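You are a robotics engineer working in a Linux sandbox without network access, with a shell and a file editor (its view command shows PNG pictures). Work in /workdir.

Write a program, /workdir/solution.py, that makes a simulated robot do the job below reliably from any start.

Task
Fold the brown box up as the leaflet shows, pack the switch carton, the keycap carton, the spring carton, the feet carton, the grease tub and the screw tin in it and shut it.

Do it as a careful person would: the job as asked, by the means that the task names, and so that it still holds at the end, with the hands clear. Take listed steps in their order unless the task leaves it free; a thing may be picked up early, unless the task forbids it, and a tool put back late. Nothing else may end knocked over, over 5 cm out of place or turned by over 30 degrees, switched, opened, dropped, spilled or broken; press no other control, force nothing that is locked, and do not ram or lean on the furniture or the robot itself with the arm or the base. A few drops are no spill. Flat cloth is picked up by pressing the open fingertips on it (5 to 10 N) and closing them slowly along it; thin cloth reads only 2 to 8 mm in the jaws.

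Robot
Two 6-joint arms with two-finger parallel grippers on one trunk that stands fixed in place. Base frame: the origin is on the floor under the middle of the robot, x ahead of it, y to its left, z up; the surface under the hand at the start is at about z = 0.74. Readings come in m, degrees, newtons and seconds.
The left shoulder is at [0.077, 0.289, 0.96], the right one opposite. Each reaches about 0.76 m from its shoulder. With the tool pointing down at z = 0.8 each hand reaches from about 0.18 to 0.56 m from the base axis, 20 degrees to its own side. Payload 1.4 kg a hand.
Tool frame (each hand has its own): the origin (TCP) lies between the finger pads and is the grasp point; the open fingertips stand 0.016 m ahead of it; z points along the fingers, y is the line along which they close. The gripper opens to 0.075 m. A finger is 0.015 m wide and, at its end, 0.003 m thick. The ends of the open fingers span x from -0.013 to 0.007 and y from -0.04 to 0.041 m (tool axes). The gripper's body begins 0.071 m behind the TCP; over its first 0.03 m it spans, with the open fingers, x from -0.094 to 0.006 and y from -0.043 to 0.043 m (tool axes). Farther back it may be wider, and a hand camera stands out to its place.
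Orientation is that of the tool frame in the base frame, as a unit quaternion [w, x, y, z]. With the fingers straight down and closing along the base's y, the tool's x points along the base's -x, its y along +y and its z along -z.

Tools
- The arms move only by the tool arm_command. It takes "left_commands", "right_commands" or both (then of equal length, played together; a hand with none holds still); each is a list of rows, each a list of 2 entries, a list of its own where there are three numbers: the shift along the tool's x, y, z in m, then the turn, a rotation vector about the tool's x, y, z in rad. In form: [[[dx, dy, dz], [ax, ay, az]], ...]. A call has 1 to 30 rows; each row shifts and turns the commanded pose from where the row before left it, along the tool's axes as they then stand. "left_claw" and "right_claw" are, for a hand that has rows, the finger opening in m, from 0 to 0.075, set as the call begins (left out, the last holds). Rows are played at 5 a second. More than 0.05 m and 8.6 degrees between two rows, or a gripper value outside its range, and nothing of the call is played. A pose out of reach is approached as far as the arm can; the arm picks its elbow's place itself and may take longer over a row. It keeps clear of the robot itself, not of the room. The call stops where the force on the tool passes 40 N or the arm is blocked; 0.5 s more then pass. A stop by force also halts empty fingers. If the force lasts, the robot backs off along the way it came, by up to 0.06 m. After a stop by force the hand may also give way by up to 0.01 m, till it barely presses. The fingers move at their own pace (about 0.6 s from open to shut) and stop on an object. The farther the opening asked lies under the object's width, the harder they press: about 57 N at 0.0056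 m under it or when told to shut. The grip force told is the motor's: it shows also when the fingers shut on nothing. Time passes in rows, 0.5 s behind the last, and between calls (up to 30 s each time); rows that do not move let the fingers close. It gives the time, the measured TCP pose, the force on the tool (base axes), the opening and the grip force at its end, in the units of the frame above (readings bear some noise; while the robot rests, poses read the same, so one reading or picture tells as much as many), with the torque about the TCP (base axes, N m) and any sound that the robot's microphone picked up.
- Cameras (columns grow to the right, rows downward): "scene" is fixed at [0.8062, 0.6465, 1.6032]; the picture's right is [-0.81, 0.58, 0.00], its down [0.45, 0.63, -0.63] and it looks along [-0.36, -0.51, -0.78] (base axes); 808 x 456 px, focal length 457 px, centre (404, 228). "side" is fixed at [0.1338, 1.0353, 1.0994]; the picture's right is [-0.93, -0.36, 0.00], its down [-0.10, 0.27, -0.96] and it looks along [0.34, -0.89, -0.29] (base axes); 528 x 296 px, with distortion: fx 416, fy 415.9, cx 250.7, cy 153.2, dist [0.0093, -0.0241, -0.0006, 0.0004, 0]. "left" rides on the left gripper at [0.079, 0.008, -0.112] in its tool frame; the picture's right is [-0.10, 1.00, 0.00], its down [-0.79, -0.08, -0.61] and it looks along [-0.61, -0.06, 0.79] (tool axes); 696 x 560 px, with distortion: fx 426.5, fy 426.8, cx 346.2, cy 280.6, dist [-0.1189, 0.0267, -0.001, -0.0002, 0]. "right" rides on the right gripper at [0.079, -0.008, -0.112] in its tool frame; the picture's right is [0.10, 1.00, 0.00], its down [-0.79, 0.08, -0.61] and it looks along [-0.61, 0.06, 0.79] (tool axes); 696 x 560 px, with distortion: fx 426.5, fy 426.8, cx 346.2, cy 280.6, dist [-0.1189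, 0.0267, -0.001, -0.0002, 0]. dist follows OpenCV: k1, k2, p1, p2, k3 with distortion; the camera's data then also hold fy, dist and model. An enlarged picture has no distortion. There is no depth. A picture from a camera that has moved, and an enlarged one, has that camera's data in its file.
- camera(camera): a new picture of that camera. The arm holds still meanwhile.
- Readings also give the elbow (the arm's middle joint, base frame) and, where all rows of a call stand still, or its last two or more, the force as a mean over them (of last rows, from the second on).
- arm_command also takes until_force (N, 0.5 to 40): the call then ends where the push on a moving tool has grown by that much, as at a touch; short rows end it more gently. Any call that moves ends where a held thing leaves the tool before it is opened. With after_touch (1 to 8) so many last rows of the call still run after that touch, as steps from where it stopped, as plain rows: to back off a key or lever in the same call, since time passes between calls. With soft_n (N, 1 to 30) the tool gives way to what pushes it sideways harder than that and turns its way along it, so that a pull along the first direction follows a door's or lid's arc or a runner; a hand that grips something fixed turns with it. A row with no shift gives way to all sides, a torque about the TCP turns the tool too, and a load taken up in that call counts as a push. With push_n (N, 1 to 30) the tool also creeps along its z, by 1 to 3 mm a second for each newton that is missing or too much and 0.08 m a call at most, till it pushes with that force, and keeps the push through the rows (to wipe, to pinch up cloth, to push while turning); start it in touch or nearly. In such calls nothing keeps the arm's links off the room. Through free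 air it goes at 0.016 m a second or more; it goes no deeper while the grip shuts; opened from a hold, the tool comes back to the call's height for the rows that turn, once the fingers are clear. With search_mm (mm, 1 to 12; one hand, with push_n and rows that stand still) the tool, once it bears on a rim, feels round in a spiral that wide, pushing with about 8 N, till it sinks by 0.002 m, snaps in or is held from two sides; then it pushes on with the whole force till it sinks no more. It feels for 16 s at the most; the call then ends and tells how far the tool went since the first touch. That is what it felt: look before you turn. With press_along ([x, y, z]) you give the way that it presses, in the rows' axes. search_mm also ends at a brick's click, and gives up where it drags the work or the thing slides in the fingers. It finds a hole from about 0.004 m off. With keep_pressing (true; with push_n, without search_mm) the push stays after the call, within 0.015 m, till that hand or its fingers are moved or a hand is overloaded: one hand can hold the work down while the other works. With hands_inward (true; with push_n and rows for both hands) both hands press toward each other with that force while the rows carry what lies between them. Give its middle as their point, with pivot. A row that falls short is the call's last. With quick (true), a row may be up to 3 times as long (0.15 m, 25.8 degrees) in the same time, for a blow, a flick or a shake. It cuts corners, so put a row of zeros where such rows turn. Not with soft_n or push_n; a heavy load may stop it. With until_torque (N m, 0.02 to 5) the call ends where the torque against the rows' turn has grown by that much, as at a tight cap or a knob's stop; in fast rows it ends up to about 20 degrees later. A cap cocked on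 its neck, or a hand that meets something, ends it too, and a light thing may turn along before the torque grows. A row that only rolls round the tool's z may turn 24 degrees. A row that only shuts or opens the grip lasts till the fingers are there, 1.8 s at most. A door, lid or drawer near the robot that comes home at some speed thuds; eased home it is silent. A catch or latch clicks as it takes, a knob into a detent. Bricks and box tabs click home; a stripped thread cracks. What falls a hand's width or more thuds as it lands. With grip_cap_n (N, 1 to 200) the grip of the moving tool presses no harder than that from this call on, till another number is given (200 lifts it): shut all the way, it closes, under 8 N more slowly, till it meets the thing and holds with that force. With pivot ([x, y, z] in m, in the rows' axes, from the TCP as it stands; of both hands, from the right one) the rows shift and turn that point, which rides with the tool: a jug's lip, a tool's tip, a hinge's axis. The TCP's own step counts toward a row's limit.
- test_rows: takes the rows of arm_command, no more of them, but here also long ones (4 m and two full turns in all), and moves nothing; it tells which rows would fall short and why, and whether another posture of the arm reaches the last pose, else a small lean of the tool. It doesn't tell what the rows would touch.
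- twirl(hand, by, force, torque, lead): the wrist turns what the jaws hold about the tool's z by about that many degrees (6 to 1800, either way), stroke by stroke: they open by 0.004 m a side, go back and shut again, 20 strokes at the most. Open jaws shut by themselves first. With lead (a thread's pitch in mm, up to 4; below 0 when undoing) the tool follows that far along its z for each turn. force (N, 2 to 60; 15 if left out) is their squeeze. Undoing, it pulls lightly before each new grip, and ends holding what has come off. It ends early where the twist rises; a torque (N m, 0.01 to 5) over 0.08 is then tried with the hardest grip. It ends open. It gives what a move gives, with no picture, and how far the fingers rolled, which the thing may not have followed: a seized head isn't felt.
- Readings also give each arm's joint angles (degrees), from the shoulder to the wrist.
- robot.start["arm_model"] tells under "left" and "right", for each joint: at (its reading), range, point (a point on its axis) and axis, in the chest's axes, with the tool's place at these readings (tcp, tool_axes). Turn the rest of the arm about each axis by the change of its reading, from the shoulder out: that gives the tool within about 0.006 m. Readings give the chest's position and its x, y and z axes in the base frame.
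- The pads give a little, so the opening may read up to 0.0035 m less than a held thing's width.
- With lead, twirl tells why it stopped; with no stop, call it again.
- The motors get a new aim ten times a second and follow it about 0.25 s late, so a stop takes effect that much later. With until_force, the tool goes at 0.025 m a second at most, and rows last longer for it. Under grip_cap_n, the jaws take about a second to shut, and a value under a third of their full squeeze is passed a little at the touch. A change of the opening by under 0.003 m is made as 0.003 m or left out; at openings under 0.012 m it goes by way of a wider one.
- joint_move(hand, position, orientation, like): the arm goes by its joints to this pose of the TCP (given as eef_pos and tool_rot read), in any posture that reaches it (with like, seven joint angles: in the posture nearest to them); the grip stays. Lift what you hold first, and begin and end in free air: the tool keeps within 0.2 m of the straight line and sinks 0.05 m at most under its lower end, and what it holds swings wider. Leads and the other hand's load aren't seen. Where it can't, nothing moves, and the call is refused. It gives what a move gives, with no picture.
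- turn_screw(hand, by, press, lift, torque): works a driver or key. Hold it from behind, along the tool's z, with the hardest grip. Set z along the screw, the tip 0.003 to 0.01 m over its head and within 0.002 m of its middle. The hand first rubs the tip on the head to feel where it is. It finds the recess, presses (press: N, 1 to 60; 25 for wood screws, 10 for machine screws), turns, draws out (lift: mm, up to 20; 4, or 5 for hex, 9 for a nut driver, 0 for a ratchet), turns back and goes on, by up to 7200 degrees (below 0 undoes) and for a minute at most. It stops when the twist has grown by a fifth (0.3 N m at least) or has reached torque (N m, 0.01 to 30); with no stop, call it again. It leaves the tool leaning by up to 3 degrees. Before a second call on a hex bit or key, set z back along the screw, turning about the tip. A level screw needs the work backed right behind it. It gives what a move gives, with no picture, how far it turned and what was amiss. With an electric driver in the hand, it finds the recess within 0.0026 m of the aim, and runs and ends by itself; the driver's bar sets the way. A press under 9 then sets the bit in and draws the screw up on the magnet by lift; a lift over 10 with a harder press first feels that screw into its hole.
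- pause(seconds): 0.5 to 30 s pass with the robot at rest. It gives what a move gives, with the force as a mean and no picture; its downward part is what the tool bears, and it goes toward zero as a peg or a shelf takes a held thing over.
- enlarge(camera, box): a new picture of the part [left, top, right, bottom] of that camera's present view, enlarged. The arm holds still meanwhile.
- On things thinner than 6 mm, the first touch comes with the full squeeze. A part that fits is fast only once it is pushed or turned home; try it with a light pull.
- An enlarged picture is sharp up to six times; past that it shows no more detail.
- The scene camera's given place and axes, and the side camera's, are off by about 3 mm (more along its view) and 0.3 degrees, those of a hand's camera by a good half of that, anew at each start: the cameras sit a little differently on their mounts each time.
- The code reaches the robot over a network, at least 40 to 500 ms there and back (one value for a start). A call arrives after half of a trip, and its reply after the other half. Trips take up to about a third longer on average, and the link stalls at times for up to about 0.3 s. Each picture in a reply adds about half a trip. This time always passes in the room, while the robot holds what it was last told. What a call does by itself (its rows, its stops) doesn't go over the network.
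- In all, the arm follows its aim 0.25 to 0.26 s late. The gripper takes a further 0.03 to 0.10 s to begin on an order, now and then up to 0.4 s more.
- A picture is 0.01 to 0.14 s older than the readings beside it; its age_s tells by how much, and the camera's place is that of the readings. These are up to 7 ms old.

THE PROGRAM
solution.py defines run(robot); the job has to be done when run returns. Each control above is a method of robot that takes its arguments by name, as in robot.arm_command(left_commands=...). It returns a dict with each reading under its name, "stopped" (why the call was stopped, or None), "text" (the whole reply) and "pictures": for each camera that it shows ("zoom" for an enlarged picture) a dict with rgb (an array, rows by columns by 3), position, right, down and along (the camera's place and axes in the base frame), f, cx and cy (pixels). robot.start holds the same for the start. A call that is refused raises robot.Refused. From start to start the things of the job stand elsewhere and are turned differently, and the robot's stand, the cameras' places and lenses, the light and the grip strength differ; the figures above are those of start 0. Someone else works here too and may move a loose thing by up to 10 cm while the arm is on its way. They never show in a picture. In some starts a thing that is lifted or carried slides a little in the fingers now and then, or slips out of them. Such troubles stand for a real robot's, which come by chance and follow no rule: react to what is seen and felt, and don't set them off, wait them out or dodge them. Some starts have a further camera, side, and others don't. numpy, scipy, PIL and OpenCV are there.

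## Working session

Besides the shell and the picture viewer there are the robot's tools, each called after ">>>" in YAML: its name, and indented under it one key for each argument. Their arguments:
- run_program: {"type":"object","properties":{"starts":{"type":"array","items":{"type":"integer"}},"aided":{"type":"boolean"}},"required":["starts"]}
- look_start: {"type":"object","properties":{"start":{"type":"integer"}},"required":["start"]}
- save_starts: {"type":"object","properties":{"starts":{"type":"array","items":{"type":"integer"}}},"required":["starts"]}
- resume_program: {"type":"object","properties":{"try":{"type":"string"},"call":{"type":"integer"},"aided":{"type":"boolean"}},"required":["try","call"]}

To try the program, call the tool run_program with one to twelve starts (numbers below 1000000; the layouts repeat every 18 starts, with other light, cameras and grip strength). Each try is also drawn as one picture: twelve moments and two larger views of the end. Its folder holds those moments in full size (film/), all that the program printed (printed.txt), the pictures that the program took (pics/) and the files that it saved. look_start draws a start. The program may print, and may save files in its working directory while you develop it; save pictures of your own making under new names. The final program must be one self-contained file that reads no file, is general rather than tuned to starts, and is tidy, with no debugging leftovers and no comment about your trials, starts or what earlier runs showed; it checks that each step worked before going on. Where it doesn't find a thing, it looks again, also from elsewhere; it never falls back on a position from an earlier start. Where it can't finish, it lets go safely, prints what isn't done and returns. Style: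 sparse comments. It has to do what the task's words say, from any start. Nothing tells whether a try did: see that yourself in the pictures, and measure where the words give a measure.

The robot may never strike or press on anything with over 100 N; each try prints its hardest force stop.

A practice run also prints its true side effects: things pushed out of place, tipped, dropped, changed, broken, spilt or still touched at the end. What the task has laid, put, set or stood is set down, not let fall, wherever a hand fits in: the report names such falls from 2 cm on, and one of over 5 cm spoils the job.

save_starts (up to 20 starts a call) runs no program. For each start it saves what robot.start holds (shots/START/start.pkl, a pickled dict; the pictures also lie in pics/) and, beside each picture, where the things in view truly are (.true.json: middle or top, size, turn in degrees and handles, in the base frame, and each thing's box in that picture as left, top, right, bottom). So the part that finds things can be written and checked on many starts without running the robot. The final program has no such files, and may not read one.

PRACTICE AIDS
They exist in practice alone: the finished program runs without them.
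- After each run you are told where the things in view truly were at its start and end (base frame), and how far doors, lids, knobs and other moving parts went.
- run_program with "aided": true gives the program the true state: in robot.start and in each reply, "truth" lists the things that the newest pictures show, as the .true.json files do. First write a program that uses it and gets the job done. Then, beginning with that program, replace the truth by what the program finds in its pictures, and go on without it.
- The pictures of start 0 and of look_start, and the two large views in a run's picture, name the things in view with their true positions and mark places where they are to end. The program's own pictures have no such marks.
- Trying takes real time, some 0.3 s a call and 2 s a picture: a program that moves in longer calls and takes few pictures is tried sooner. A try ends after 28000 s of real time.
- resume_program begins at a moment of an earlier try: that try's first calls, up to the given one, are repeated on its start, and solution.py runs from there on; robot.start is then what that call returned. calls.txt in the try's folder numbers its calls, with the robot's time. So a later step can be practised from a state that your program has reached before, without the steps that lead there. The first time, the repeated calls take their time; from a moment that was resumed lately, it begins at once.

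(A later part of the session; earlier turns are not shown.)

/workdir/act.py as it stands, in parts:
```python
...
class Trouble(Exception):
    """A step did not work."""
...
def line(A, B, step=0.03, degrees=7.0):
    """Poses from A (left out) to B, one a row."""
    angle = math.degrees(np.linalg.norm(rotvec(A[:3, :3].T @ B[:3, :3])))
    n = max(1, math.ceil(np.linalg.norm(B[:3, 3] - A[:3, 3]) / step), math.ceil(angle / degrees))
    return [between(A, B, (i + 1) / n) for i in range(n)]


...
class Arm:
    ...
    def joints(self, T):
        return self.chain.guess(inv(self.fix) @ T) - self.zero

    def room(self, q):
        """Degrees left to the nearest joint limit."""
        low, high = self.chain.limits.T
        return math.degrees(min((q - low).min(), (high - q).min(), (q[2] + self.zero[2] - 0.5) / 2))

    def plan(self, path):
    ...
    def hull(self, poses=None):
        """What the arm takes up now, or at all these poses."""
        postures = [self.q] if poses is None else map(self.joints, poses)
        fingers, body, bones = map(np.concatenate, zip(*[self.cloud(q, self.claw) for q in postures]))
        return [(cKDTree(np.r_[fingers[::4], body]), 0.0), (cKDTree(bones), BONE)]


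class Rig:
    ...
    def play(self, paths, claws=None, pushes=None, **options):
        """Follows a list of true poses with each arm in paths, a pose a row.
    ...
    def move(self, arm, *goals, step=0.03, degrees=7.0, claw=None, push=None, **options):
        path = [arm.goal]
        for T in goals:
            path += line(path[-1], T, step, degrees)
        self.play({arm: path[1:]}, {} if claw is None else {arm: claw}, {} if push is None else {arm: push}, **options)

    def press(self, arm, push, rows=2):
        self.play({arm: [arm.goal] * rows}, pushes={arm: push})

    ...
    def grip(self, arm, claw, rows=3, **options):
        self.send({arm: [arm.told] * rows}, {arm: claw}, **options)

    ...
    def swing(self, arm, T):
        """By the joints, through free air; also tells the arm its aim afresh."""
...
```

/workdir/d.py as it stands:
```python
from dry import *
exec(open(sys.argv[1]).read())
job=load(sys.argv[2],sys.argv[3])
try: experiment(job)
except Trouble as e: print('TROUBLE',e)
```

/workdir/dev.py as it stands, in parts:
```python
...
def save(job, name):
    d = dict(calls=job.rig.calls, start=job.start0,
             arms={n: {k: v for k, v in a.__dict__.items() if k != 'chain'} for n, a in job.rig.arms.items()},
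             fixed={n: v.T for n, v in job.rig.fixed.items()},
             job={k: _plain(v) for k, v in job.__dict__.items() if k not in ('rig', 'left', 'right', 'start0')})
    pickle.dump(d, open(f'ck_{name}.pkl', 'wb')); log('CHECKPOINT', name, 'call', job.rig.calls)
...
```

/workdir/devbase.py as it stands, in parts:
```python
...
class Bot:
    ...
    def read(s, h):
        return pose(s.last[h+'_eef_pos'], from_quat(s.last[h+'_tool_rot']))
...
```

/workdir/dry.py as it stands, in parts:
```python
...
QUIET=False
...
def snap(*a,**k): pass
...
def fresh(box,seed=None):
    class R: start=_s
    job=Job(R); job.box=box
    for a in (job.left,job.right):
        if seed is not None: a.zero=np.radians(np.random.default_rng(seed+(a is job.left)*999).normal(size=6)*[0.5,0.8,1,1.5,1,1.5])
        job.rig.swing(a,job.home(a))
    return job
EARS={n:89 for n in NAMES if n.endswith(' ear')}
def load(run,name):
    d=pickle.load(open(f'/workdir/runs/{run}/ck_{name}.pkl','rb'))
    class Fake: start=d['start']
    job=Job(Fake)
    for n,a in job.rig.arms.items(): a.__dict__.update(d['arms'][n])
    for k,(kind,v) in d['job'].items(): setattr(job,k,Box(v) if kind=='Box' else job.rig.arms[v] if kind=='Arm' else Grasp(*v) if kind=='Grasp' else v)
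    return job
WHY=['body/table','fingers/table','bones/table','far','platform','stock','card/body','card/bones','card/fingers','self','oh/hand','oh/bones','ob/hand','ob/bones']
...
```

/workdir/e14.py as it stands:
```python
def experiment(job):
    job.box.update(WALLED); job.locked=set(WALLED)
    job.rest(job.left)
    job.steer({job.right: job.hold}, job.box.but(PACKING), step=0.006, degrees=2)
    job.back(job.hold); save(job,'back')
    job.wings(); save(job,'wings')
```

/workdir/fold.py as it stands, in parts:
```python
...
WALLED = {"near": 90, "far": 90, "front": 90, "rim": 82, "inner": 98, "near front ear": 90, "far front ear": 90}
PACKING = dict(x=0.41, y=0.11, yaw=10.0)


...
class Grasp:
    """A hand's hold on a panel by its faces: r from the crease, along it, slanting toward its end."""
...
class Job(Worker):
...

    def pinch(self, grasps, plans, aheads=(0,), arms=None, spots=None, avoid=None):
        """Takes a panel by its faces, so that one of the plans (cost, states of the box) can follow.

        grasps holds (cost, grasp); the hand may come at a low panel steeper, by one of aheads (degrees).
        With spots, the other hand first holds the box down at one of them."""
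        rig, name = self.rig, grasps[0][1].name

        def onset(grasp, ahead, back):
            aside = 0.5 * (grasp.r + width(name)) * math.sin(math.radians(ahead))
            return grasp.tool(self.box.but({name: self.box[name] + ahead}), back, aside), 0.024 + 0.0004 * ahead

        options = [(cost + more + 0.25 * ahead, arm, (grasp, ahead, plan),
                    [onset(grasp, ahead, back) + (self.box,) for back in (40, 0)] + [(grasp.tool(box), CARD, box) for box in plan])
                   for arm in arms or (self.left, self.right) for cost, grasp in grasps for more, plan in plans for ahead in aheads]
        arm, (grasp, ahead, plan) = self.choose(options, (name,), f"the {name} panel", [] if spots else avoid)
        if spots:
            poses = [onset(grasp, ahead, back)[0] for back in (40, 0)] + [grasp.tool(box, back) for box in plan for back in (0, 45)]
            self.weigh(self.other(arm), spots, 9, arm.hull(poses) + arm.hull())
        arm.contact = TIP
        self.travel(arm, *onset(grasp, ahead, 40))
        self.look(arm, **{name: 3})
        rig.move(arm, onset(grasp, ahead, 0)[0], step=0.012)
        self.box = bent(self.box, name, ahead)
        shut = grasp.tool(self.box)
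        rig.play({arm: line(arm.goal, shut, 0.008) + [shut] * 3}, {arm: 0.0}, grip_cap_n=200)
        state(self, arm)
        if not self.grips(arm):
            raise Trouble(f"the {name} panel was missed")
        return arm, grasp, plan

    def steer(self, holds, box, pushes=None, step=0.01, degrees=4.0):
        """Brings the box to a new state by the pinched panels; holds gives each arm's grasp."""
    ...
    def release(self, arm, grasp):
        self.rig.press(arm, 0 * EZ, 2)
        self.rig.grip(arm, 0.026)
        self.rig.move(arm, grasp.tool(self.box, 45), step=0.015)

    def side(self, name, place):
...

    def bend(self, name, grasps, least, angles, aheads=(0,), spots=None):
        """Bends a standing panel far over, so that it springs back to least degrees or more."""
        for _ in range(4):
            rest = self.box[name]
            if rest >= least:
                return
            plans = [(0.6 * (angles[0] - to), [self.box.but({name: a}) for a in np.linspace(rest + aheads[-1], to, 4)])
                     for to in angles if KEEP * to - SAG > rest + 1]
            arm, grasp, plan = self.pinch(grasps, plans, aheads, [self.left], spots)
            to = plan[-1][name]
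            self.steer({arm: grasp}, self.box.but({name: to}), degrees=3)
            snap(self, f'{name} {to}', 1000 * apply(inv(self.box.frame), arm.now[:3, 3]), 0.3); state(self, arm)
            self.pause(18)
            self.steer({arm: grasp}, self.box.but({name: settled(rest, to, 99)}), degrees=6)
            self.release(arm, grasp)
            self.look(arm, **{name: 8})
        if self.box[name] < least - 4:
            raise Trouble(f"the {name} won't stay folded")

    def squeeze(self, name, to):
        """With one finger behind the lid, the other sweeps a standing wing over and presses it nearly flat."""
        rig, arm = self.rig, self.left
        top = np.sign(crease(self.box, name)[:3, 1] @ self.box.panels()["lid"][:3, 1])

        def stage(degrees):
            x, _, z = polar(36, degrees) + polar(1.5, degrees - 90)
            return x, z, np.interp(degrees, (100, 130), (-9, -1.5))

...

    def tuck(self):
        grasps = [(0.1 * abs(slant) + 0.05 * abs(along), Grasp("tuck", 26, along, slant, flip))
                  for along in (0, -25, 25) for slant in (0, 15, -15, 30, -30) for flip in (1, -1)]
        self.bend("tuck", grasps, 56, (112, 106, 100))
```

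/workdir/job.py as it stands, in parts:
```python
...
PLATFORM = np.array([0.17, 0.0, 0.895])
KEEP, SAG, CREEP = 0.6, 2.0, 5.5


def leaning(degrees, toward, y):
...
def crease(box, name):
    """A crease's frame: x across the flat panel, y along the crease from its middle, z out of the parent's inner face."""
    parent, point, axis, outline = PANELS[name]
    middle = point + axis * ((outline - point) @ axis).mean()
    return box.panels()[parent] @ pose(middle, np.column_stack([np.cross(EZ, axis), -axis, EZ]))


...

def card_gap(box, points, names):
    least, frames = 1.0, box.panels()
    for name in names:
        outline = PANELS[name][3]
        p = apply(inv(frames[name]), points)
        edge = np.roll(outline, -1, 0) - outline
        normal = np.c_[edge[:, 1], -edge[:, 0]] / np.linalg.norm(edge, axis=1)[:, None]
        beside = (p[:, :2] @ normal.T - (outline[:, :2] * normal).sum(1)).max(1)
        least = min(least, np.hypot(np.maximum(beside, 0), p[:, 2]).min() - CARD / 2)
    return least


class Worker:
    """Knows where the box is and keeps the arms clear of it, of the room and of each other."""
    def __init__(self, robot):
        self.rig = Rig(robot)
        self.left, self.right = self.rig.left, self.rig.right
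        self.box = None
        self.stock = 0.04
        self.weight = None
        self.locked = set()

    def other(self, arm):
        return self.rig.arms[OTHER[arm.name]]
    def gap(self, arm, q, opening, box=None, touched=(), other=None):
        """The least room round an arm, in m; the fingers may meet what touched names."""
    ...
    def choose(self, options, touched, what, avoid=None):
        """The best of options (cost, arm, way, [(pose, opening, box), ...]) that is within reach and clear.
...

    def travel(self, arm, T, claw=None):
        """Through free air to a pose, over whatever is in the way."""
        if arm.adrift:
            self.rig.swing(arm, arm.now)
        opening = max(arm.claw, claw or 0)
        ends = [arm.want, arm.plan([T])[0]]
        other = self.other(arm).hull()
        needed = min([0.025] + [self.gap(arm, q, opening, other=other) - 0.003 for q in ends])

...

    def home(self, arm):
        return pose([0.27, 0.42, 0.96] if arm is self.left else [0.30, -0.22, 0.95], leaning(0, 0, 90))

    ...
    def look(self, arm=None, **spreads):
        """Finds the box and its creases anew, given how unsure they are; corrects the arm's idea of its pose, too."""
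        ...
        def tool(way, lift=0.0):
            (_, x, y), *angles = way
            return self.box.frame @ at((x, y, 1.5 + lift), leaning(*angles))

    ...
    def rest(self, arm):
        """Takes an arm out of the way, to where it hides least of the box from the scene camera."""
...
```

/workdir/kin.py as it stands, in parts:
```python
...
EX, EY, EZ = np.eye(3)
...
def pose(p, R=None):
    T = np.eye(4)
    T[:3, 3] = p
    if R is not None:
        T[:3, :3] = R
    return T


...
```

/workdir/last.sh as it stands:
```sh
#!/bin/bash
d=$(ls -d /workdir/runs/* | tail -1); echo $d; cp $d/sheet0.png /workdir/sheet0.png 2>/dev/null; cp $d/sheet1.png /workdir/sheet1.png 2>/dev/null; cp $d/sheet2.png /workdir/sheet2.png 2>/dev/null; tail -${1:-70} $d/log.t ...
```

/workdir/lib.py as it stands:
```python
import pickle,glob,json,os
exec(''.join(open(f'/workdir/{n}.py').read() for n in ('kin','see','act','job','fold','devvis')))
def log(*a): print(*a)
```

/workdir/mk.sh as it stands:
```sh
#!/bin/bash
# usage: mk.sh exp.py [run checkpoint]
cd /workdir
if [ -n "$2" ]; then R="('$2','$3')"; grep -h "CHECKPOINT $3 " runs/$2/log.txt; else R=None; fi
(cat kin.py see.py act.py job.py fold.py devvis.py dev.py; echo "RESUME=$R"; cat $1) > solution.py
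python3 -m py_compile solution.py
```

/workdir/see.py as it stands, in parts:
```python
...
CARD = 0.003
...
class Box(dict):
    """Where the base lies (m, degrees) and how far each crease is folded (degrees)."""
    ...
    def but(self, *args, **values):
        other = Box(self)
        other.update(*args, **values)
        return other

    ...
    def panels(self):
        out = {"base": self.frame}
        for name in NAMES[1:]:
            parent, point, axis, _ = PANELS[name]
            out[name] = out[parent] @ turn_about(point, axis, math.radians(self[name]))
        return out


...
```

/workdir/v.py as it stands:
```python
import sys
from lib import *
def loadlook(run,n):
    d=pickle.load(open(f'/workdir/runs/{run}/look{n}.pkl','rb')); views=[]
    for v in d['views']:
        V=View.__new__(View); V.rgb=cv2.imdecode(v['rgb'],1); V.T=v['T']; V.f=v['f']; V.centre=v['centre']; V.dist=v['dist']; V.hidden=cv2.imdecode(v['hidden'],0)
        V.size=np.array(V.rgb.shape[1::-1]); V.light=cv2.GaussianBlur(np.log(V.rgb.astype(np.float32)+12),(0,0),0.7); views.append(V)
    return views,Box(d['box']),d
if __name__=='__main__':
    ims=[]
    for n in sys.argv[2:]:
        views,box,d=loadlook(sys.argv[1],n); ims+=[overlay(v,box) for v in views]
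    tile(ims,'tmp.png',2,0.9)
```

```bash
cd /workdir && python3 - <<'E'
s=open('job.py').read()
old=s[s.index("    def travel(self"):s.index("    def home(self")]
new='''    def route(self, arm, goal, opening):
        """Postures that lead to a goal, keeping more room the farther they are from both ends."""
        other = self.other(arm).hull()
        ends = [(q, self.gap(arm, q, opening, other=other)) for q in (arm.want, goal)]

        def clear(q):
            needed = min([0.025] + [gap - 0.002 + 0.12 * sweep(q - end) for end, gap in ends])
            return arm.room(q) > 0.4 and self.gap(arm, q, opening, other=other) >= needed

        def grow(tree, q):
            way = min(tree, key=lambda way: np.linalg.norm((way[-1] - q) * LEVERS))
            steps = list(itertools.takewhile(clear, stride(way[-1], q, 0.016)))
            tree += [way + [step] for step in steps[::-3]]
            return way + steps[-1:]

        trees, home = [[[arm.want]], [[goal]]], arm.joints(self.home(arm))
        for n in range(500):
            via = self.chance.dirichlet([0.5] * 3) @ [arm.want, goal, home] + self.chance.normal(size=6) * 0.12 / LEVERS ** 0.7
            ways = [grow(trees[n % 2], via if n else goal)]
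            ways.append(grow(trees[1 - n % 2], ways[0][-1]))
            if np.allclose(ways[0][-1], ways[1][-1]):
                corners = ways[n % 2] + ways[1 - n % 2][-2::-1]
                break
        else:
            raise Trouble(f"the {arm.name} hand has no free way")
        path = [corners.pop(0)]
        while corners:
            last = next(i for i in range(len(corners))[::-1] if i == 0 or all(map(clear, stride(path[-1], corners[i], 0.016))))
            path += stride(path[-1], corners[last], 0.028) + [corners[last]]
            del corners[:last + 1]
        return path[1:]

    def travel(self, arm, T, claw=None):
        """Through free air to a pose."""
        if arm.adrift:
            self.rig.swing(arm, arm.now)
        path = self.route(arm, arm.plan([T])[0], max(arm.claw, claw or 0))
        self.rig.play({arm: list(map(arm.true, path))}, {} if claw is None else {arm: claw})

'''
s=s.replace(old,new)
s=s.replace('''def card_gap(''','''def sweep(turn):
    """About how far the hand goes when the joints turn that much."""
    return np.abs(turn * LEVERS).max()


def stride(a, b, step):
    return list(np.linspace(a, b, math.ceil(sweep(b - a) / step + 1e-9) + 1)[1:])


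def card_gap(''')
s=s.replace("KEEP, SAG, CREEP = 0.6, 2.0, 5.5\n","KEEP, SAG, CREEP = 0.6, 2.0, 5.5\nLEVERS = np.array([0.5, 0.5, 0.4, 0.25, 0.25, 0.22])\n")
s=s.replace("        self.locked = set()\n","        self.locked = set()\n        self.chance = np.random.default_rng(0)\n")
open('job.py','w').write(s)
s=open('dry.py').read()
s+='''
_route=Worker.route
def _timed(self,arm,goal,opening):
    t=time.time(); p=_route(self,arm,goal,opening)
    if not QUIET: print('      route',arm.name,len(p),'rows, direct',len(stride(arm.want,goal,0.028)),round(time.time()-t,1),'s')
    return p
Worker.route=_timed
'''
open('dry.py','w').write(s)
E
python3 d.py e14.py 039_start4 locked && ./mk.sh e14.py 039_start4 locked
```

```text
      route left 22 rows, direct 21 0.4 s
choose the tuck panel left ((24, -50, -30, 1), 10, [{'x': 0.41, 'y' 8.5 of 156
      route left 37 rows, direct 13 0.7 s
      route left 32 rows, direct 24 0.6 s
choose the near wing panel left ((33, (-64.0), (75.0 4.5 of 229
      route left 41 rows, direct 36 1.8 s
choose the near wing left (0, -1) -1.3 of 13
      route left 24 rows, direct 12 1.0 s
choose the far wing panel left ((33, (64.0), (-95.0 0.5 of 45
      route left 23 rows, direct 17 0.4 s
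choose the far wing left (10, -1) -1.7 of 8
      route left 11 rows, direct 8 0.3 s
CHECKPOINT locked call 667
```

>>> resume_program:
  try: "039_start4"
  call: 667
  aided: true

```text
start 4: the program ran to its end; ended at 1346 s after 112 calls; force stops 0; side effects: parcel front is still touched; parcel inner is still touched; parcel lid is still touched; parcel left dust is still touched; picture: runs/042_start4/film.png
truly, at the start (base frame, m): brown box middle [0.457, 0.197, 0.741], turned -11.0 degrees; switch carton middle [0.389, -0.084, 0.762], turned -93.0 degrees; brown box inside top [0.457, 0.199, 0.743], turned -11.0 degrees; keycap carton middle [0.479, -0.169, 0.763], turned -93.0 degrees; spring carton middle [0.579, -0.095, 0.761], turned -93.0 degrees; feet carton middle [0.384, -0.164, 0.761], turned -93.0 degrees; grease tub middle [0.484, -0.089, 0.762], turned -93.0 degrees; screw tin middle [0.574, -0.175, 0.761], turned -93.0 degrees; brown box left front ear middle [0.311, 0.115, 0.741], turned to -0.0 degrees (shut 90.0, open 0.0); brown box left side middle [0.331, 0.221, 0.741], turned to 0.0 degrees (shut 90.0, open 0.0); brown box front wall middle [0.437, 0.091, 0.741], turned to -0.0 degrees (shut 90.0, open 0.0); brown box wall top middle [0.431, 0.061, 0.741], turned to -0.0 degrees (shut 90.0, open 0.0); brown box inner wall middle [0.426, 0.032, 0.741], turned to -0.0 degrees (shut 90.0, open 0.0); brown box left back ear middle [0.351, 0.326, 0.741], turned to 0.0 degrees (shut 90.0, open 0.0); brown box back wall middle [0.477, 0.303, 0.741], turned to -0.0 degrees (shut 90.0, open 0.0); brown box right front ear middle [0.563, 0.068, 0.741], turned to -0.0 degrees (shut 90.0, open 0.0)
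truly, at the end (base frame, m): brown box middle [0.419, 0.128, 0.742], turned 7.0 degrees; switch carton middle [0.437, -0.103, 0.762], turned -95.0 degrees; brown box inside top [0.419, 0.13, 0.743], turned 7.0 degrees; keycap carton middle [0.479, -0.169, 0.763], turned -93.0 degrees; spring carton middle [0.579, -0.095, 0.761], turned -93.0 degrees; feet carton middle [0.384, -0.164, 0.761], turned -93.0 degrees; grease tub middle [0.484, -0.089, 0.762], turned -93.0 degrees; screw tin middle [0.574, -0.175, 0.761], turned -93.0 degrees; brown box wall top middle [0.429, 0.05, 0.795], turned to 82.2 degrees (shut 90.0, open 0.0); brown box inner wall middle [0.429, 0.053, 0.769], turned to 98.3 degrees (shut 90.0, open 0.0); brown box front wall middle [0.43, 0.047, 0.768], turned to 89.6 degrees (shut 90.0, open 0.0); brown box left lid wing middle [0.321, 0.26, 0.852], turned to 142.2 degrees (shut 90.0, open 0.0); brown box lid flap middle [0.396, 0.318, 0.935], turned to 0.8 degrees (shut 90.0, open 0.0); brown box left side middle [0.319, 0.115, 0.768], turned to 90.9 degrees (shut 90.0, open 0.0); brown box lid middle [0.4, 0.281, 0.844], turned to 29.8 degrees (shut 90.0, open 0.0); brown box right side middle [0.521, 0.141, 0.768], turned to 88.8 degrees (shut 90.0, open 0.0)
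truly, parts that move: brown box left front ear turns from 90 (shut) to 0 (open) degrees: -0 at the start, -0 to -0 on the way, -0 at the end; brown box left side turns from 90 (shut) to 0 (open) degrees: 0 at the start, 0 to 91.4 on the way, 90.9 at the end; brown box front wall turns from 90 (shut) to 0 (open) degrees: -0 at the start, -0 to 90.1 on the way, 89.6 at the end; brown box wall top turns from 90 (shut) to 0 (open) degrees: -0 at the start, -0 to 82.2 on the way, 82.2 at the end; brown box inner wall turns from 90 (shut) to 0 (open) degrees: -0 at the start, -0 to 99.4 on the way, 98.3 at the end; brown box left back ear turns from 90 (shut) to 0 (open) degrees: 0 at the start, 0 to 90.2 on the way, 90 at the end; brown box back wall turns from 90 (shut) to 0 (open) degrees: -0 at the start, -0 to 39.6 on the way, 39.6 at the end; brown box right front ear turns from 90 (shut) to 0 (open) degrees: -0 at the start, -0 to 89.7 on the way, 89.6 at the end
FAILED
```

```bash
cd /workdir && ./last.sh 70 200
```

```text
/workdir/runs/042_start4
look 671 0.65/279  err 3.9 -7.1 -0.7 back=-1/? lid=-1/? tuck=-1/?
choose the tuck panel left ((24, -50, -30, 1), 10, [{'x': np.float6 8.5 of 147
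look 675 0.83/35 0.48/23 [-0.   0.  -0.2] err 4.2 -9.9 -1.0 tuck=-1/0
     left tip [ 49.7 307.5  12.7] lag [-0.3 -3.7 -2.8] push [0. 0. 0.] F [ 0.7  1.1 -1.5] open 2.1 grip 60.0
[0] up | x 0.4072 y 0.1274 yaw 12.6 z 0.745 tilt 2 rim=82 inner=98 front=90 tuck=5 near=91 lid=14 far=89
     left tip [ 53.3  70.  230.1] lag [ 3.3 -3.2  1.3] push [ 0.  -0.4  2.1] F [-0.2  0.7 -0.6] open 2.1 grip 60.2
     right tip [-11.5 -74.1  26.4] lag [3.5 3.9 9.4] push [  0.   0. -10.] F [-1.9 -1.8 14.4] open 8.6 grip 59.8
[1] bowed | x 0.4072 y 0.1281 yaw 12.3 z 0.741 tilt 0 rim=81 inner=99 front=90 tuck=3 near=91 lid=49 far=89
     left tip [ 52.7  78.4 210.5] lag [ 2.7 -4.   2.1] push [-0.  -0.2 -3.1] F [-0.  -0.2  4.7] open 2.1 grip 60.0
     right tip [-11.  -74.   26.4] lag [4.  4.  9.4] push [  0.   0. -10.] F [-0.5 -0.2 15.3] open 8.7 grip 59.8
look 691 0.68/219  err 4.3 -8.5 -0.8 back=43/? lid=25/? tuck=-1/?
[2] free | x 0.4073 y 0.1285 yaw 12.2 z 0.742 tilt 1 rim=82 inner=98 front=90 ffe=90 near=91 far=89 nbe=90 fbe=90
CHECKPOINT back call 692
choose the near wing panel left ((33, np.float64(-64.0), np.float64(65.0 3.0 of 229
astray {'near wing': 10}
look 696 0.66/166 0.51/132 [-0.2 -1.4  1.9] err 5.1 -8.0 -1.1 near wing=11/0
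     left tip [-124.4  147.8  150.4] lag [-2.4  0.1 -4.9] push [0. 0. 0.] F [-3.5  0.1 -0.1] open 1.9 grip 59.9
[3] near wing 100.0 | x 0.4095 y 0.1288 yaw 10.9 z 0.742 tilt 0 rim=82 inner=98 front=90 near wing=98 ffe=90 tuck=1 lid=30 near=91
     left tip [-89.  134.8 158.1] lag [ 2.3 -2.8 -1.5] push [0. 0. 0.] F [-2.2  0.6  0.2] open 1.8 grip 60.6
look 707 0.71/176 0.60/162 [ 0.1 -1.3  0.8] err 5.0 -7.7 -1.2 near wing=53/58
choose the near wing left (0, -1) 5.2 of 12
look 711 0.82/42 0.54/161 [0.3 0.2 1. ] err 4.8 -7.8 -1.1 near wing=52/58
[4] near wing 165 | x 0.4166 y 0.1286 yaw 7.3 z 0.741 tilt 0 rim=82 inner=98 front=90 near wing=109 tuck=1 near=91 lid=40 far=89
     left tip [-89.9 163.  149.6] lag [-13.2  -7.5   1.5] push [ 3. -0.  0.] F [-5.3  0.   0.1] open 16.3 grip 24.3
look 734 0.77/48 0.44/178 [ 0.6 -0.6  0.8] err 3.9 -7.7 -0.9 near wing=89/65
choose the near wing left (0, -1) -4.6 of 11
astray {'near wing': 10}
look 737 0.64/68 0.56/180 [1.3 0.4 0.5] err 3.5 -7.2 -1.2 near wing=62/65
[5] near wing 165 | x 0.4200 y 0.1290 yaw 6.3 z 0.741 tilt 0 rim=82 inner=98 front=90 near wing=111 tuck=1 near=91 lid=40 far=89
     left tip [-96.5 158.9 152.7] lag [-19.9  -9.6   3.1] push [3. 0. 0.] F [-6.8 -1.   1.1] open 16.7 grip 23.9
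look 760 0.61/64 0.58/183 [ 0.4 -0.3  1.7] err 2.8 -9.0 -1.0 near wing=66/66
choose the near wing left (0, -1) -4.3 of 12
look 763 0.66/46 0.57/164 [ 0.1 -0.8  1.4] err 2.7 -9.3 -0.9 near wing=66/66
   TEXT 779 stopped in row 1 (left hand): the held thing left the tool; the commanded pose is now the measured one
 ~~~~~~~~~^^
  File "solution.py", line 1595, in wings
    self.squeeze(name, 165)
    ~~~~~~~~~~~~^^^^^^^^^^^
  File "solution.py", line 1580, in squeeze
    rig.track(arm, tool(way, x, front, behind), [(inboard, 0, 3)], (front - behind) / 1000)
    ~~~~~~~~~^^^^^^^^^^^^^^^^^^^^^^^^^^^^^^^^^^^^^^^^^^^^^^^^^^^^^^^^^^^^^^^^^^^^^^^^^^^^^^
  File "solution.py", line 816, in track
    self.play({arm: [T]}, {} if claw is None else {arm: claw}, pushes)
    ~~~~~~~~~^^^^^^^^^^^^^^^^^^^^^^^^^^^^^^^^^^^^^^^^^^^^^^^^^^^^^^^^^
  File "solution.py", line 796, in play
    self.send(aims, claws, **options)
    ~~~~~~~~~^^^^^^^^^^^^^^^^^^^^^^^^
  File "solution.py", line 776, in send
    raise Trouble(f"a move was stopped: {reply['stopped'] or 'out of reach'}")
<run_path>.Trouble: a move was stopped: stopped in row 1 (left hand): the held thing left the tool; the commanded pose is now the measured one
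```

```bash
cd /workdir && python3 v.py 042_start4 707 711
```

```text
(no output)
```

View /workdir/tmp.png

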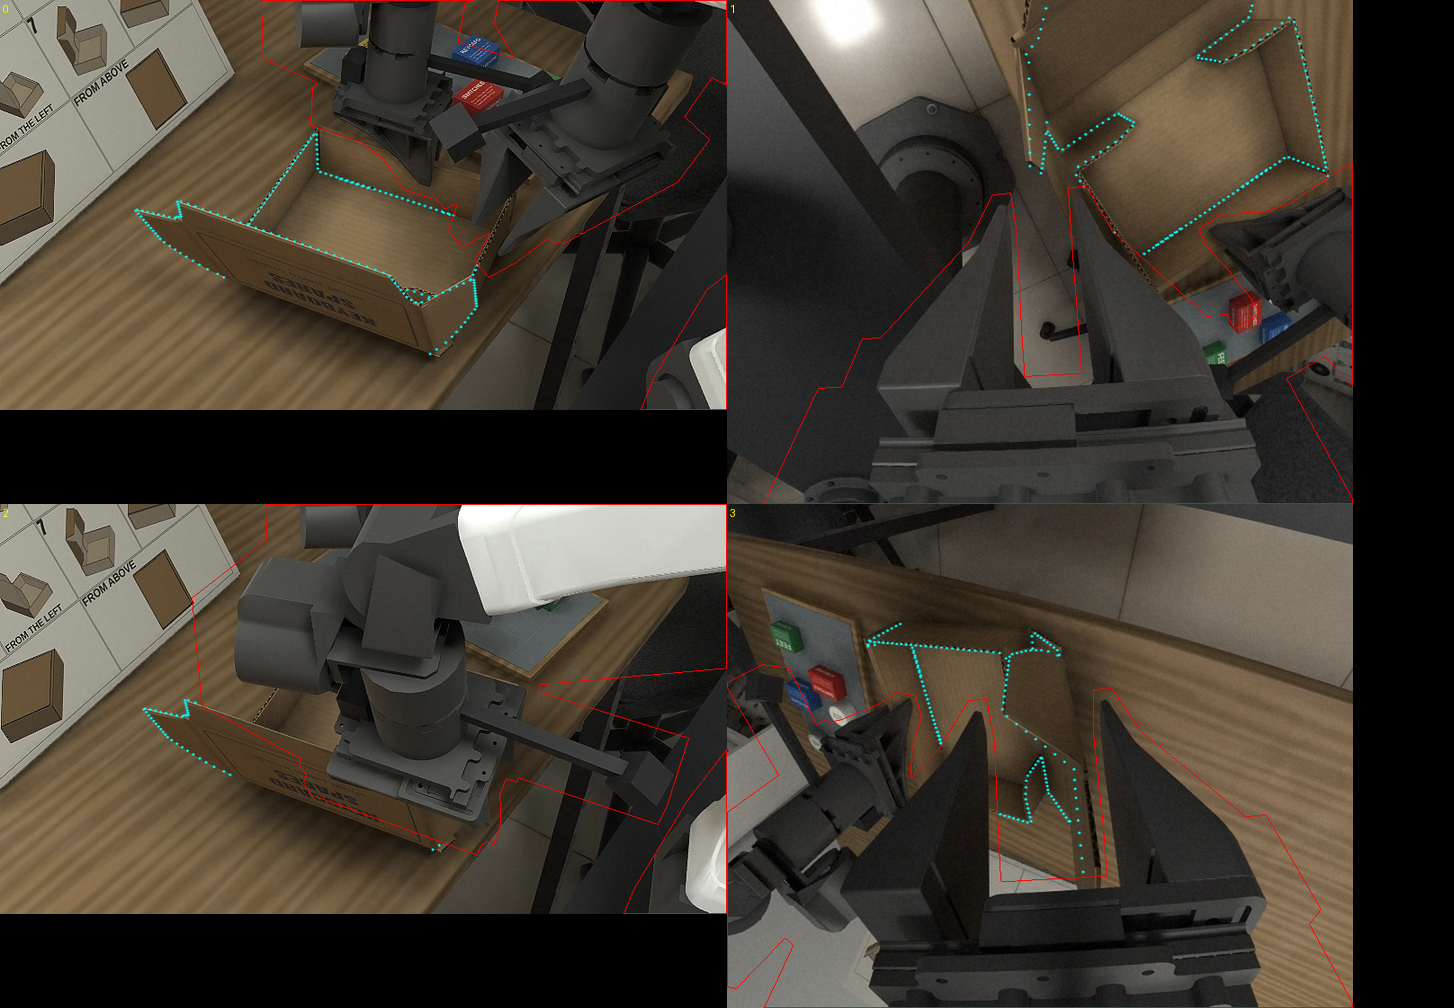

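View /workdir/sheet0.png

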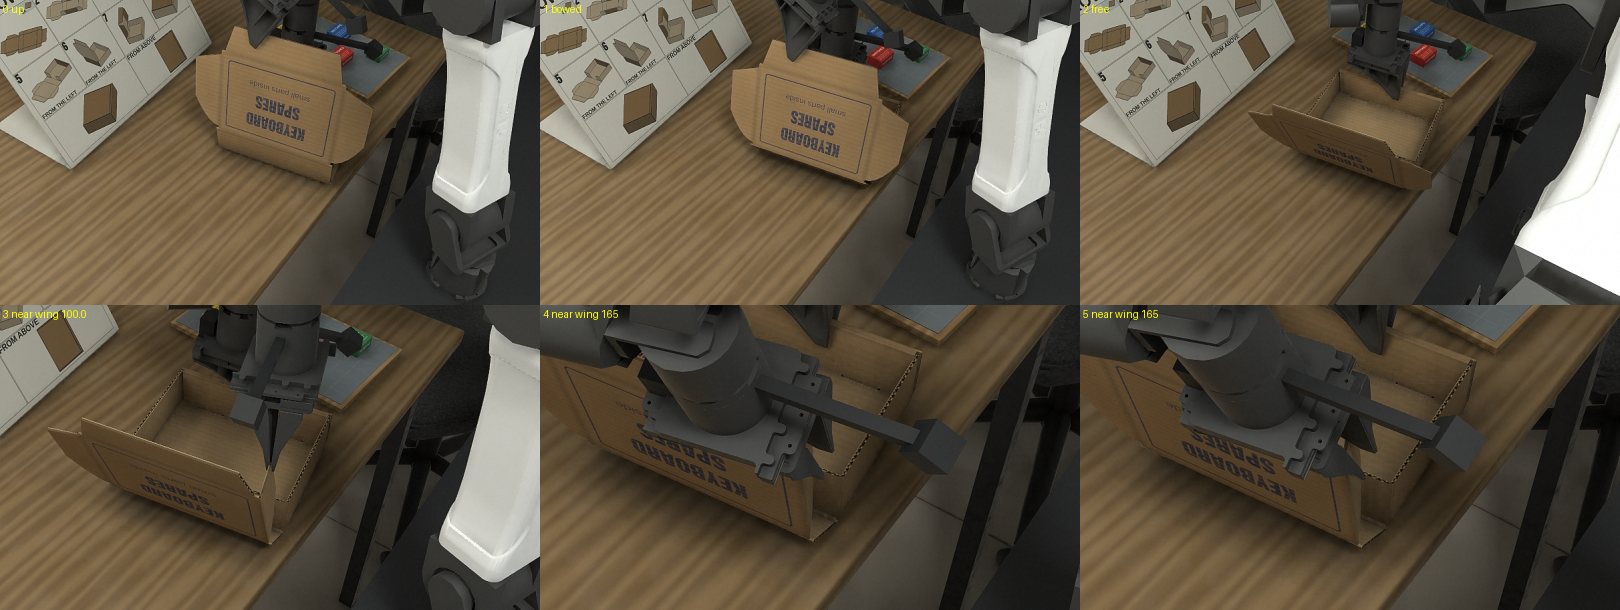

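```bash
cd /workdir && cat > t18.py <<'E'
from dry import *
import dry
dry.QUIET=True
hold=Grasp('front',17,15,0,1,3.5)
j0=load('042_start4','back'); hold=j0.hold; print(hold)
def best(job,name,to):
    top = np.sign(crease(job.box, name)[:3, 1] @ job.box.panels()["lid"][:3, 1]); arm=job.left; out=[]
    R=job.right; R.q=R.want=R.joints(hold.tool(job.box)); R.claw=0.008; hull=R.hull()
    if R.room(R.q)<3: return 'right '.ljust(22)
    for r,along in ((37,63),):
      for slant in range(60,101,10):
        for flip in (1,-1):
          for ahead in (0,25,45,60):
            g=Grasp(name,r,along*top,-slant*top,flip)
            aside=0.5*(r+45)*math.sin(math.radians(ahead))
            keys=[(g.tool(job.box.but({name:ahead}),b,aside),0.024+0.0004*ahead,job.box) for b in (30,0)]+[(g.tool(job.box.but({name:a})),CARD,job.box.but({name:a},tuck=-30*(a>130))) for a in np.linspace(ahead,to,4)]
            room=min(arm.room(arm.joints(T)) for T,_,_ in keys)
            if room<0: continue
            gap,why=min((1000*job.gap(arm,arm.joints(T),o,b,(name,'lid'),hull),job.why) for T,o,b in keys)
            out.append((min(room,gap,15)-0.01*ahead,ahead,slant,flip,WHY[why][-7:] if gap<room else 'room'))
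    return '%3.0f a%2d s%3d %2d %7s'%max(out) if out else ' '*22
for name,yaws in (('near wing',(0,10,20,30)),('far wing',(30,40,50,60))):
 for x in (.39,.43):
  for y in (.11,.15):
    row=[]
    for yaw in yaws:
        job=fresh(Box(EARS,near=90,far=90,front=90,rim=82,inner=98,back=40,lid=29,x=x,y=y,yaw=yaw)); job.stock=0
        row.append(best(job,name,160))
    print(name,x,y,' | '.join(row),flush=True)
E
time python3 t18.py
```

```text
(17, np.float64(-14.999999999999998), 0, -1)
near wing 0.39 0.11   1 a45 s 70 -1 fingers |   2 a45 s 60 -1 rd/body |  -0 a60 s 70 -1 latform | right                 
near wing 0.39 0.15   1 a60 s 70 -1 fingers | right                  | right                  | right                 
near wing 0.43 0.11   1 a60 s 70 -1 fingers | right                  | right                  | right                 
near wing 0.43 0.15 right                  | right                  | right                  | right                 
far wing 0.39 0.11 right                  | right                  | right                  | right                 
far wing 0.39 0.15 right                  | right                  | right                  | right                 
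far wing 0.43 0.11 right                  | right                  | right                  | right                 
far wing 0.43 0.15 right                  | right                  | right                  | right                 
real	0m2.284s
user	0m2.274s
sys	0m0.120s
```

```bash
cd /workdir && cat > t18.py <<'E'
from dry import *
import dry
dry.QUIET=True
def best(job,name,to):
    top = np.sign(crease(job.box, name)[:3, 1] @ job.box.panels()["lid"][:3, 1]); arm=job.left; out=[]
    for r,along in ((37,65),):
      for slant in range(60,101,10):
        for flip in (1,-1):
          for ahead in (0,25,45,60):
            g=Grasp(name,r,along*top,-slant*top,flip)
            aside=0.5*(r+45)*math.sin(math.radians(ahead))
            keys=[(g.tool(job.box.but({name:ahead}),b,aside),0.024+0.0004*ahead,job.box,(name,)) for b in (30,0)]+[(g.tool(job.box.but({name:a})),CARD,job.box.but({name:a},tuck=-40*(a>115)),(name,'lid','tuck')[:3 if a>115 else 1]) for a in np.linspace(ahead,to,5)]
            room=min(arm.room(arm.joints(k[0])) for k in keys)
            if room<0: continue
            gap,why,i=min((1000*job.gap(arm,arm.joints(T),o,b,t,[]),job.why,i) for i,(T,o,b,t) in enumerate(keys))
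            out.append((min(room,gap,15)-0.01*ahead,ahead,slant,flip,WHY[why][-5:]+str(i) if gap<room else 'room'))
    return '%3.0f a%2d s%3d %2d %6s'%max(out) if out else ' '*22
for name,yaws in (('near wing',(0,10,20,30)),('far wing',(20,30,40,50))):
 for x in (.36,.40,.44):
  for y in (.10,.15):
    row=[]
    for yaw in yaws:
        job=fresh(Box(EARS,near=90,far=90,front=90,rim=82,inner=98,back=40,lid=29,x=x,y=y,yaw=yaw)); job.stock=0
        row.append(best(job,name,160))
    print(name,x,y,' | '.join(row),flush=True)
E
time python3 t18.py
```

```text
near wing 0.36 0.1  10 a60 s 80 -1 tform1 |  -5 a45 s 90 -1 tform1 |  -7 a60 s 70 -1 tform1 |  -7 a60 s 70 -1 tform1
near wing 0.36 0.15   7 a60 s 70 -1  self1 |  -5 a60 s 90 -1 tform1 |  -7 a60 s 70 -1 tform1 |  -7 a60 s 70 -1 tform1
near wing 0.4 0.1  14 a60 s 80 -1   room |  14 a45 s 80 -1 /body6 |   9 a25 s 90 -1 tform1 |   3 a 0 s 90 -1 tform1
near wing 0.4 0.15   6 a60 s 70 -1   room |  14 a60 s 80 -1 /body6 |   8 a60 s 90 -1 tform1 |   1 a25 s 90 -1 tform1
near wing 0.44 0.1  11 a60 s 80 -1   room |  14 a45 s 80 -1 /body6 |  15 a25 s 80 -1 /body6 |  15 a 0 s 80 -1 tform1
near wing 0.44 0.15   0 a60 s 70 -1   room |  14 a60 s 80 -1 /body6 |  14 a45 s 80 -1 /body6 |  15 a25 s 90 -1   room
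far wing 0.36 0.1                        |   5 a60 s 70  1   room |  15 a 0 s 80  1 /body6 |  15 a 0 s100  1   room
far wing 0.36 0.15                        |                        |   9 a60 s 70  1   room |  15 a 0 s 80  1 /body6
far wing 0.4 0.1                        |   0 a 0 s 80  1   room |  15 a 0 s 80  1   room |  15 a 0 s100  1   room
far wing 0.4 0.15                        |                        |   4 a60 s 70  1   room |  15 a 0 s 80  1 /body6
far wing 0.44 0.1                        |                        |  13 a 0 s 80  1   room |  15 a 0 s 90  1 /body6
far wing 0.44 0.15                        |                        |   3 a 0 s 80  1   room |  15 a 0 s 80  1 /body6
real	0m17.514s
user	0m17.564s
sys	0m0.124s
```

```bash
cd /workdir && python3 - <<'E'
s=open('fold.py').read()
s=s.replace("def pinch(self, grasps, plans, aheads=(0,), arms=None, spots=None, avoid=None):","def pinch(self, grasps, plans, aheads=(0,), arms=None, spots=None, avoid=None, also=()):")
s=s.replace("""self.choose(options, (name,), f"the {name} panel",""","""self.choose(options, (name,) + also, f"the {name} panel",""")
s=s.replace("def bend(self, name, grasps, least, angles, aheads=(0,), spots=None):","def bend(self, name, grasps, least, angles, aheads=(0,), **more):")
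s=s.replace("self.pinch(grasps, plans, aheads, [self.left], spots)","self.pinch(grasps, plans, aheads, [self.left], **more)")
s=s.replace("np.linspace(rest + aheads[-1], to, 4)])","np.linspace(max(rest, aheads[-1]), to, 5)])")
old=s[s.index("    def squeeze(self"):s.index("    def tuck(self")]
new='''    def hold_front(self, states):
        """The right hand takes the box by its double front wall, so that it can bring it to these states."""
        grasps = [(0.1 * abs(slant) + 0.02 * abs(along), Grasp("front", 22, along, slant, flip, 3.5))
                  for along in (0, -20, 20, -40, 40) for slant in (0, 10, -10, 20, -20, 30, -30) for flip in (1, -1)]
        return self.pinch(grasps, [(0, states)], arms=[self.right], also=("rim", "inner", "near front ear", "far front ear"))[1]

    def wing(self, name, hold):
        self.rig.press(self.right, 0 * EZ)
        self.steer({self.right: hold}, self.box.but(STATIONS[name]), step=0.006, degrees=2)
        self.rig.press(self.right, -10 * EZ)
        self.look()
        top = np.sign(crease(self.box, name)[:3, 1] @ self.box.panels()["lid"][:3, 1])
        grasps = [(0.3 * abs(slant - 75), Grasp(name, 37, 65 * top, -slant * top, top)) for slant in range(65, 101, 5)]
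        self.bend(name, grasps, 92, (165, 160, 155), (0, 15, 30, 45, 55), also=("lid", "tuck"))

'''
s=s.replace(old,new)
s=s.replace("PACKING = dict(x=0.41, y=0.11, yaw=10.0)\n","PACKING = dict(x=0.42, y=0.105, yaw=12.0)\nSTATIONS = {\"near wing\": PACKING, \"far wing\": dict(x=0.375, y=0.125, yaw=50.0)}\n")
open('fold.py','w').write(s)
E
cat > e14.py <<'E'
def experiment(job):
    job.release(job.right, job.hold)
    job.hold=job.hold_front([job.box.but(p) for p in STATIONS.values()])
    job.wing('near wing',job.hold); job.rest(job.left); save(job,'near')
    job.wing('far wing',job.hold); job.rest(job.left); job.look(); snap(job,'end',(0,100,80),0.4); save(job,'wings')
E
python3 d.py e14.py 042_start4 back && ./mk.sh e14.py 042_start4 back
```

```text
TROUBLE the right hand can't reach [0.412 0.039 0.808]
CHECKPOINT back call 692
```

```bash
cd /workdir && python3 - <<'E'
s=open('fold.py').read()
s=s.replace("""        self.rig.grip(arm, 0.026)
        self.rig.move(arm, grasp.tool(self.box, 45), step=0.015)
""","""        self.rig.grip(arm, 0.026 + 0.002 * grasp.inset)
        self.withdraw(arm)
""")
open('fold.py','w').write(s)
s=open('job.py').read()
s=s.replace("""    def home(self, arm):""","""    def withdraw(self, arm, by=0.045):
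        \"\"\"Draws the hand back along its fingers, as far as the arm can.\"\"\"
        path = line(arm.goal, arm.goal @ pose(-by * EZ), 0.012)
        path = list(itertools.takewhile(lambda T: arm.room(arm.joints(T)) > 1, path))
        if path:
            self.rig.play({arm: path})

    def home(self, arm):""")
open('job.py','w').write(s)
E
cat > e14.py <<'E'
def experiment(job):
    job.rig.press(job.right,0*EZ)
    job.steer({job.right: job.hold}, job.box.but(x=0.39,y=0.11,yaw=5), step=0.006, degrees=2)
    job.release(job.right, job.hold)
    job.hold=job.hold_front([job.box.but(p) for p in STATIONS.values()])
    job.wing('near wing',job.hold); job.rest(job.left); save(job,'near')
    job.wing('far wing',job.hold); job.rest(job.left); job.look(); snap(job,'end',(0,100,80),0.4); save(job,'wings')
E
python3 d.py e14.py 042_start4 back && ./mk.sh e14.py 042_start4 back
```

```text
choose the front panel right ((22, -40, 10, -1), 0, [{'x': 0.42, 'y': -5.7 of 12
      route right 13 rows, direct 7 0.2 s
choose the near wing panel left ((37, (-65.0), (90.0 17.8 of 45
      route left 37 rows, direct 32 1.8 s
      route left 37 rows, direct 31 1.4 s
choose the far wing panel left ((37, (65.0), (-90.0 6.0 of 109
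      route left 21 rows, direct 20 0.3 s
      route left 30 rows, direct 28 0.5 s
CHECKPOINT back call 692
```

>>> resume_program:
  try: "042_start4"
  call: 692
  aided: true

```text
start 4: the program ran to its end; ended at 1196 s after 14 calls; force stops 0; side effects: parcel front is still touched; parcel inner is still touched; picture: runs/043_start4/film.png
truly, at the start (base frame, m): brown box middle [0.457, 0.197, 0.741], turned -11.0 degrees; switch carton middle [0.389, -0.084, 0.762], turned -93.0 degrees; brown box inside top [0.457, 0.199, 0.743], turned -11.0 degrees; keycap carton middle [0.479, -0.169, 0.763], turned -93.0 degrees; spring carton middle [0.579, -0.095, 0.761], turned -93.0 degrees; feet carton middle [0.384, -0.164, 0.761], turned -93.0 degrees; grease tub middle [0.484, -0.089, 0.762], turned -93.0 degrees; screw tin middle [0.574, -0.175, 0.761], turned -93.0 degrees; brown box left front ear middle [0.311, 0.115, 0.741], turned to -0.0 degrees (shut 90.0, open 0.0); brown box left side middle [0.331, 0.221, 0.741], turned to 0.0 degrees (shut 90.0, open 0.0); brown box front wall middle [0.437, 0.091, 0.741], turned to -0.0 degrees (shut 90.0, open 0.0); brown box wall top middle [0.431, 0.061, 0.741], turned to -0.0 degrees (shut 90.0, open 0.0); brown box inner wall middle [0.426, 0.032, 0.741], turned to -0.0 degrees (shut 90.0, open 0.0); brown box left back ear middle [0.351, 0.326, 0.741], turned to 0.0 degrees (shut 90.0, open 0.0); brown box back wall middle [0.477, 0.303, 0.741], turned to -0.0 degrees (shut 90.0, open 0.0); brown box right front ear middle [0.563, 0.068, 0.741], turned to -0.0 degrees (shut 90.0, open 0.0)
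truly, at the end (base frame, m): brown box middle [0.412, 0.118, 0.741], turned 14.0 degrees; switch carton middle [0.437, -0.103, 0.762], turned -95.0 degrees; brown box inside top [0.412, 0.12, 0.743], turned 14.0 degrees; keycap carton middle [0.479, -0.169, 0.763], turned -93.0 degrees; spring carton middle [0.579, -0.095, 0.761], turned -93.0 degrees; feet carton middle [0.384, -0.164, 0.761], turned -93.0 degrees; grease tub middle [0.484, -0.089, 0.762], turned -93.0 degrees; brown box left front ear middle [0.361, 0.025, 0.767], turned to 89.7 degrees (shut 90.0, open 0.0); brown box inner wall middle [0.43, 0.045, 0.769], turned to 98.8 degrees (shut 90.0, open 0.0); brown box front wall middle [0.432, 0.039, 0.768], turned to 90.1 degrees (shut 90.0, open 0.0); brown box wall top middle [0.431, 0.043, 0.795], turned to 81.7 degrees (shut 90.0, open 0.0); brown box left side middle [0.314, 0.094, 0.768], turned to 91.3 degrees (shut 90.0, open 0.0); brown box right front ear middle [0.502, 0.059, 0.769], turned to 89.7 degrees (shut 90.0, open 0.0); brown box left back ear middle [0.324, 0.177, 0.767], turned to 90.1 degrees (shut 90.0, open 0.0); brown box right side middle [0.511, 0.143, 0.768], turned to 88.9 degrees (shut 90.0, open 0.0); brown box back wall middle [0.388, 0.218, 0.758], turned to 37.0 degrees (shut 90.0, open 0.0)
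truly, parts that move: brown box left front ear turns from 90 (shut) to 0 (open) degrees: -0 at the start, -0 to 89.7 on the way, 89.7 at the end; brown box left side turns from 90 (shut) to 0 (open) degrees: 0 at the start, 0 to 91.4 on the way, 91.3 at the end; brown box front wall turns from 90 (shut) to 0 (open) degrees: -0 at the start, -0 to 90.1 on the way, 90.1 at the end; brown box wall top turns from 90 (shut) to 0 (open) degrees: -0 at the start, -0 to 82 on the way, 81.7 at the end; brown box inner wall turns from 90 (shut) to 0 (open) degrees: -0 at the start, -0 to 99.4 on the way, 98.8 at the end; brown box left back ear turns from 90 (shut) to 0 (open) degrees: 0 at the start, 0 to 90.2 on the way, 90.1 at the end; brown box back wall turns from 90 (shut) to 0 (open) degrees: -0 at the start, -0.1 to 39.6 on the way, 37 at the end; brown box right front ear turns from 90 (shut) to 0 (open) degrees: -0 at the start, -0 to 89.7 on the way, 89.7 at the end
FAILED
```

```bash
cd /workdir && ./last.sh 70 200
```

```text
/workdir/runs/043_start4
choose the front panel right ((22, -40, 10, -1), 0, [{'x': 0.42, 'y': -5.7 of 12
look 700 0.66/240 0.48/86 [ 0.9 -0.4  1. ] err 4.4 -8.0 -0.9 front=90/90
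     right tip [-39.3 -78.2  21.6] lag [ 0.7 -0.3 -0.4] push [0. 0. 0.] F [-2.  -1.7  0.8] open 8.6 grip 59.8
look 706 0.67/210  err 4.1 -8.0 -1.1 
t(job.left); save(job,'near')
    ~~~~~~~~^^^^^^^^^^^^^^^^^^^^^^
  File "solution.py", line 1571, in wing
    self.bend(name, grasps, 92, (165, 160, 155), (0, 15, 30, 45, 55), also=("lid", "tuck"))
    ~~~~~~~~~^^^^^^^^^^^^^^^^^^^^^^^^^^^^^^^^^^^^^^^^^^^^^^^^^^^^^^^^^^^^^^^^^^^^^^^^^^^^^^
  File "solution.py", line 1547, in bend
    arm, grasp, plan = self.pinch(grasps, plans, aheads, [self.left], **more)
                       ~~~~~~~~~~^^^^^^^^^^^^^^^^^^^^^^^^^^^^^^^^^^^^^^^^^^^^
  File "solution.py", line 1318, in pinch
    arm, (grasp, ahead, plan) = self.choose(options, (name,) + also, f"the {name} panel", [] if spots else avoid)
                                ~~~~~~~~~~~^^^^^^^^^^^^^^^^^^^^^^^^^^^^^^^^^^^^^^^^^^^^^^^^^^^^^^^^^^^^^^^^^^^^^^
  File "solution.py", line 996, in choose
    raise Trouble(f"no hand gets at {what}")
<run_path>.Trouble: no hand gets at the near wing panel
```

```bash
cd /workdir && cat > t21.py <<'E'
from dry import *
job=load('042_start4','back')
b=Box(pickle.load(open('runs/043_start4/look706.pkl','rb'))['box']); print({k:round(float(v),3) for k,v in b.items()})
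job.box=b; g=Grasp('front',22,-40,10,-1,3.5); R=job.right; R.q=R.want=R.joints(g.tool(b))
name='near wing'; top=-1
grasps = [(0.3 * abs(slant - 75), Grasp(name, 37, 65 * top, -slant * top, top)) for slant in range(65, 101, 5)]
try: job.bend(name, grasps, 92, (165, 160, 155), (0, 15, 30, 45, 55), also=("lid", "tuck"))
except Trouble as e: print(e)
E
python3 t21.py
```

```text
{'x': 0.416, 'y': 0.11, 'yaw': 12.745, 'z': 0.0, 'roll': 0.0, 'pitch': 0.0, 'front': 90.317, 'rim': 82.0, 'inner': 98.0, 'back': 39.051, 'lid': 23.719, 'tuck': -0.572, 'near': 90.0, 'near front ear': 90.0, 'near back ear': 93.826, 'near wing': 0.0, 'far': 90.0, 'far front ear': 90.0, 'far back ear': 91.385, 'far wing': 0.0}
    left ((37, -65, 80, -1), 55, [{'x': (0.416470 [20 25 25 31 27 24 22] 31 20 50 45 25 6 0:card/body
    left ((37, -65, 80, -1), 55, [{'x': (0.416470 [20 25 25 32 28 24 22] 31 20 50 46 28 8 -1:card/body
    left ((37, -65, 80, -1), 55, [{'x': (0.416470 [20 25 25 32 28 25 22] 31 20 50 46 30 8 -1:card/body
    left ((37, -65, 75, -1), 45, [{'x': (0.416470 [18 20 30 31 26 21 17] 29 17 53 53 37 11 -1:card/body
    left ((37, -65, 75, -1), 55, [{'x': (0.416470 [22 29 30 31 26 21 17] 30 19 53 53 37 11 -1:card/body
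    left ((37, -65, 75, -1), 45, [{'x': (0.416470 [18 20 30 31 25 20 17] 29 17 53 53 34 8 -1:card/body
    left ((37, -65, 75, -1), 55, [{'x': (0.416470 [22 29 30 31 25 20 17] 30 19 53 53 34 8 -1:card/body
    left ((37, -65, 75, -1), 45, [{'x': (0.416470 [18 20 30 30 24 19 17] 29 17 53 52 32 7 -0:card/body
no hand gets at the near wing panel
```

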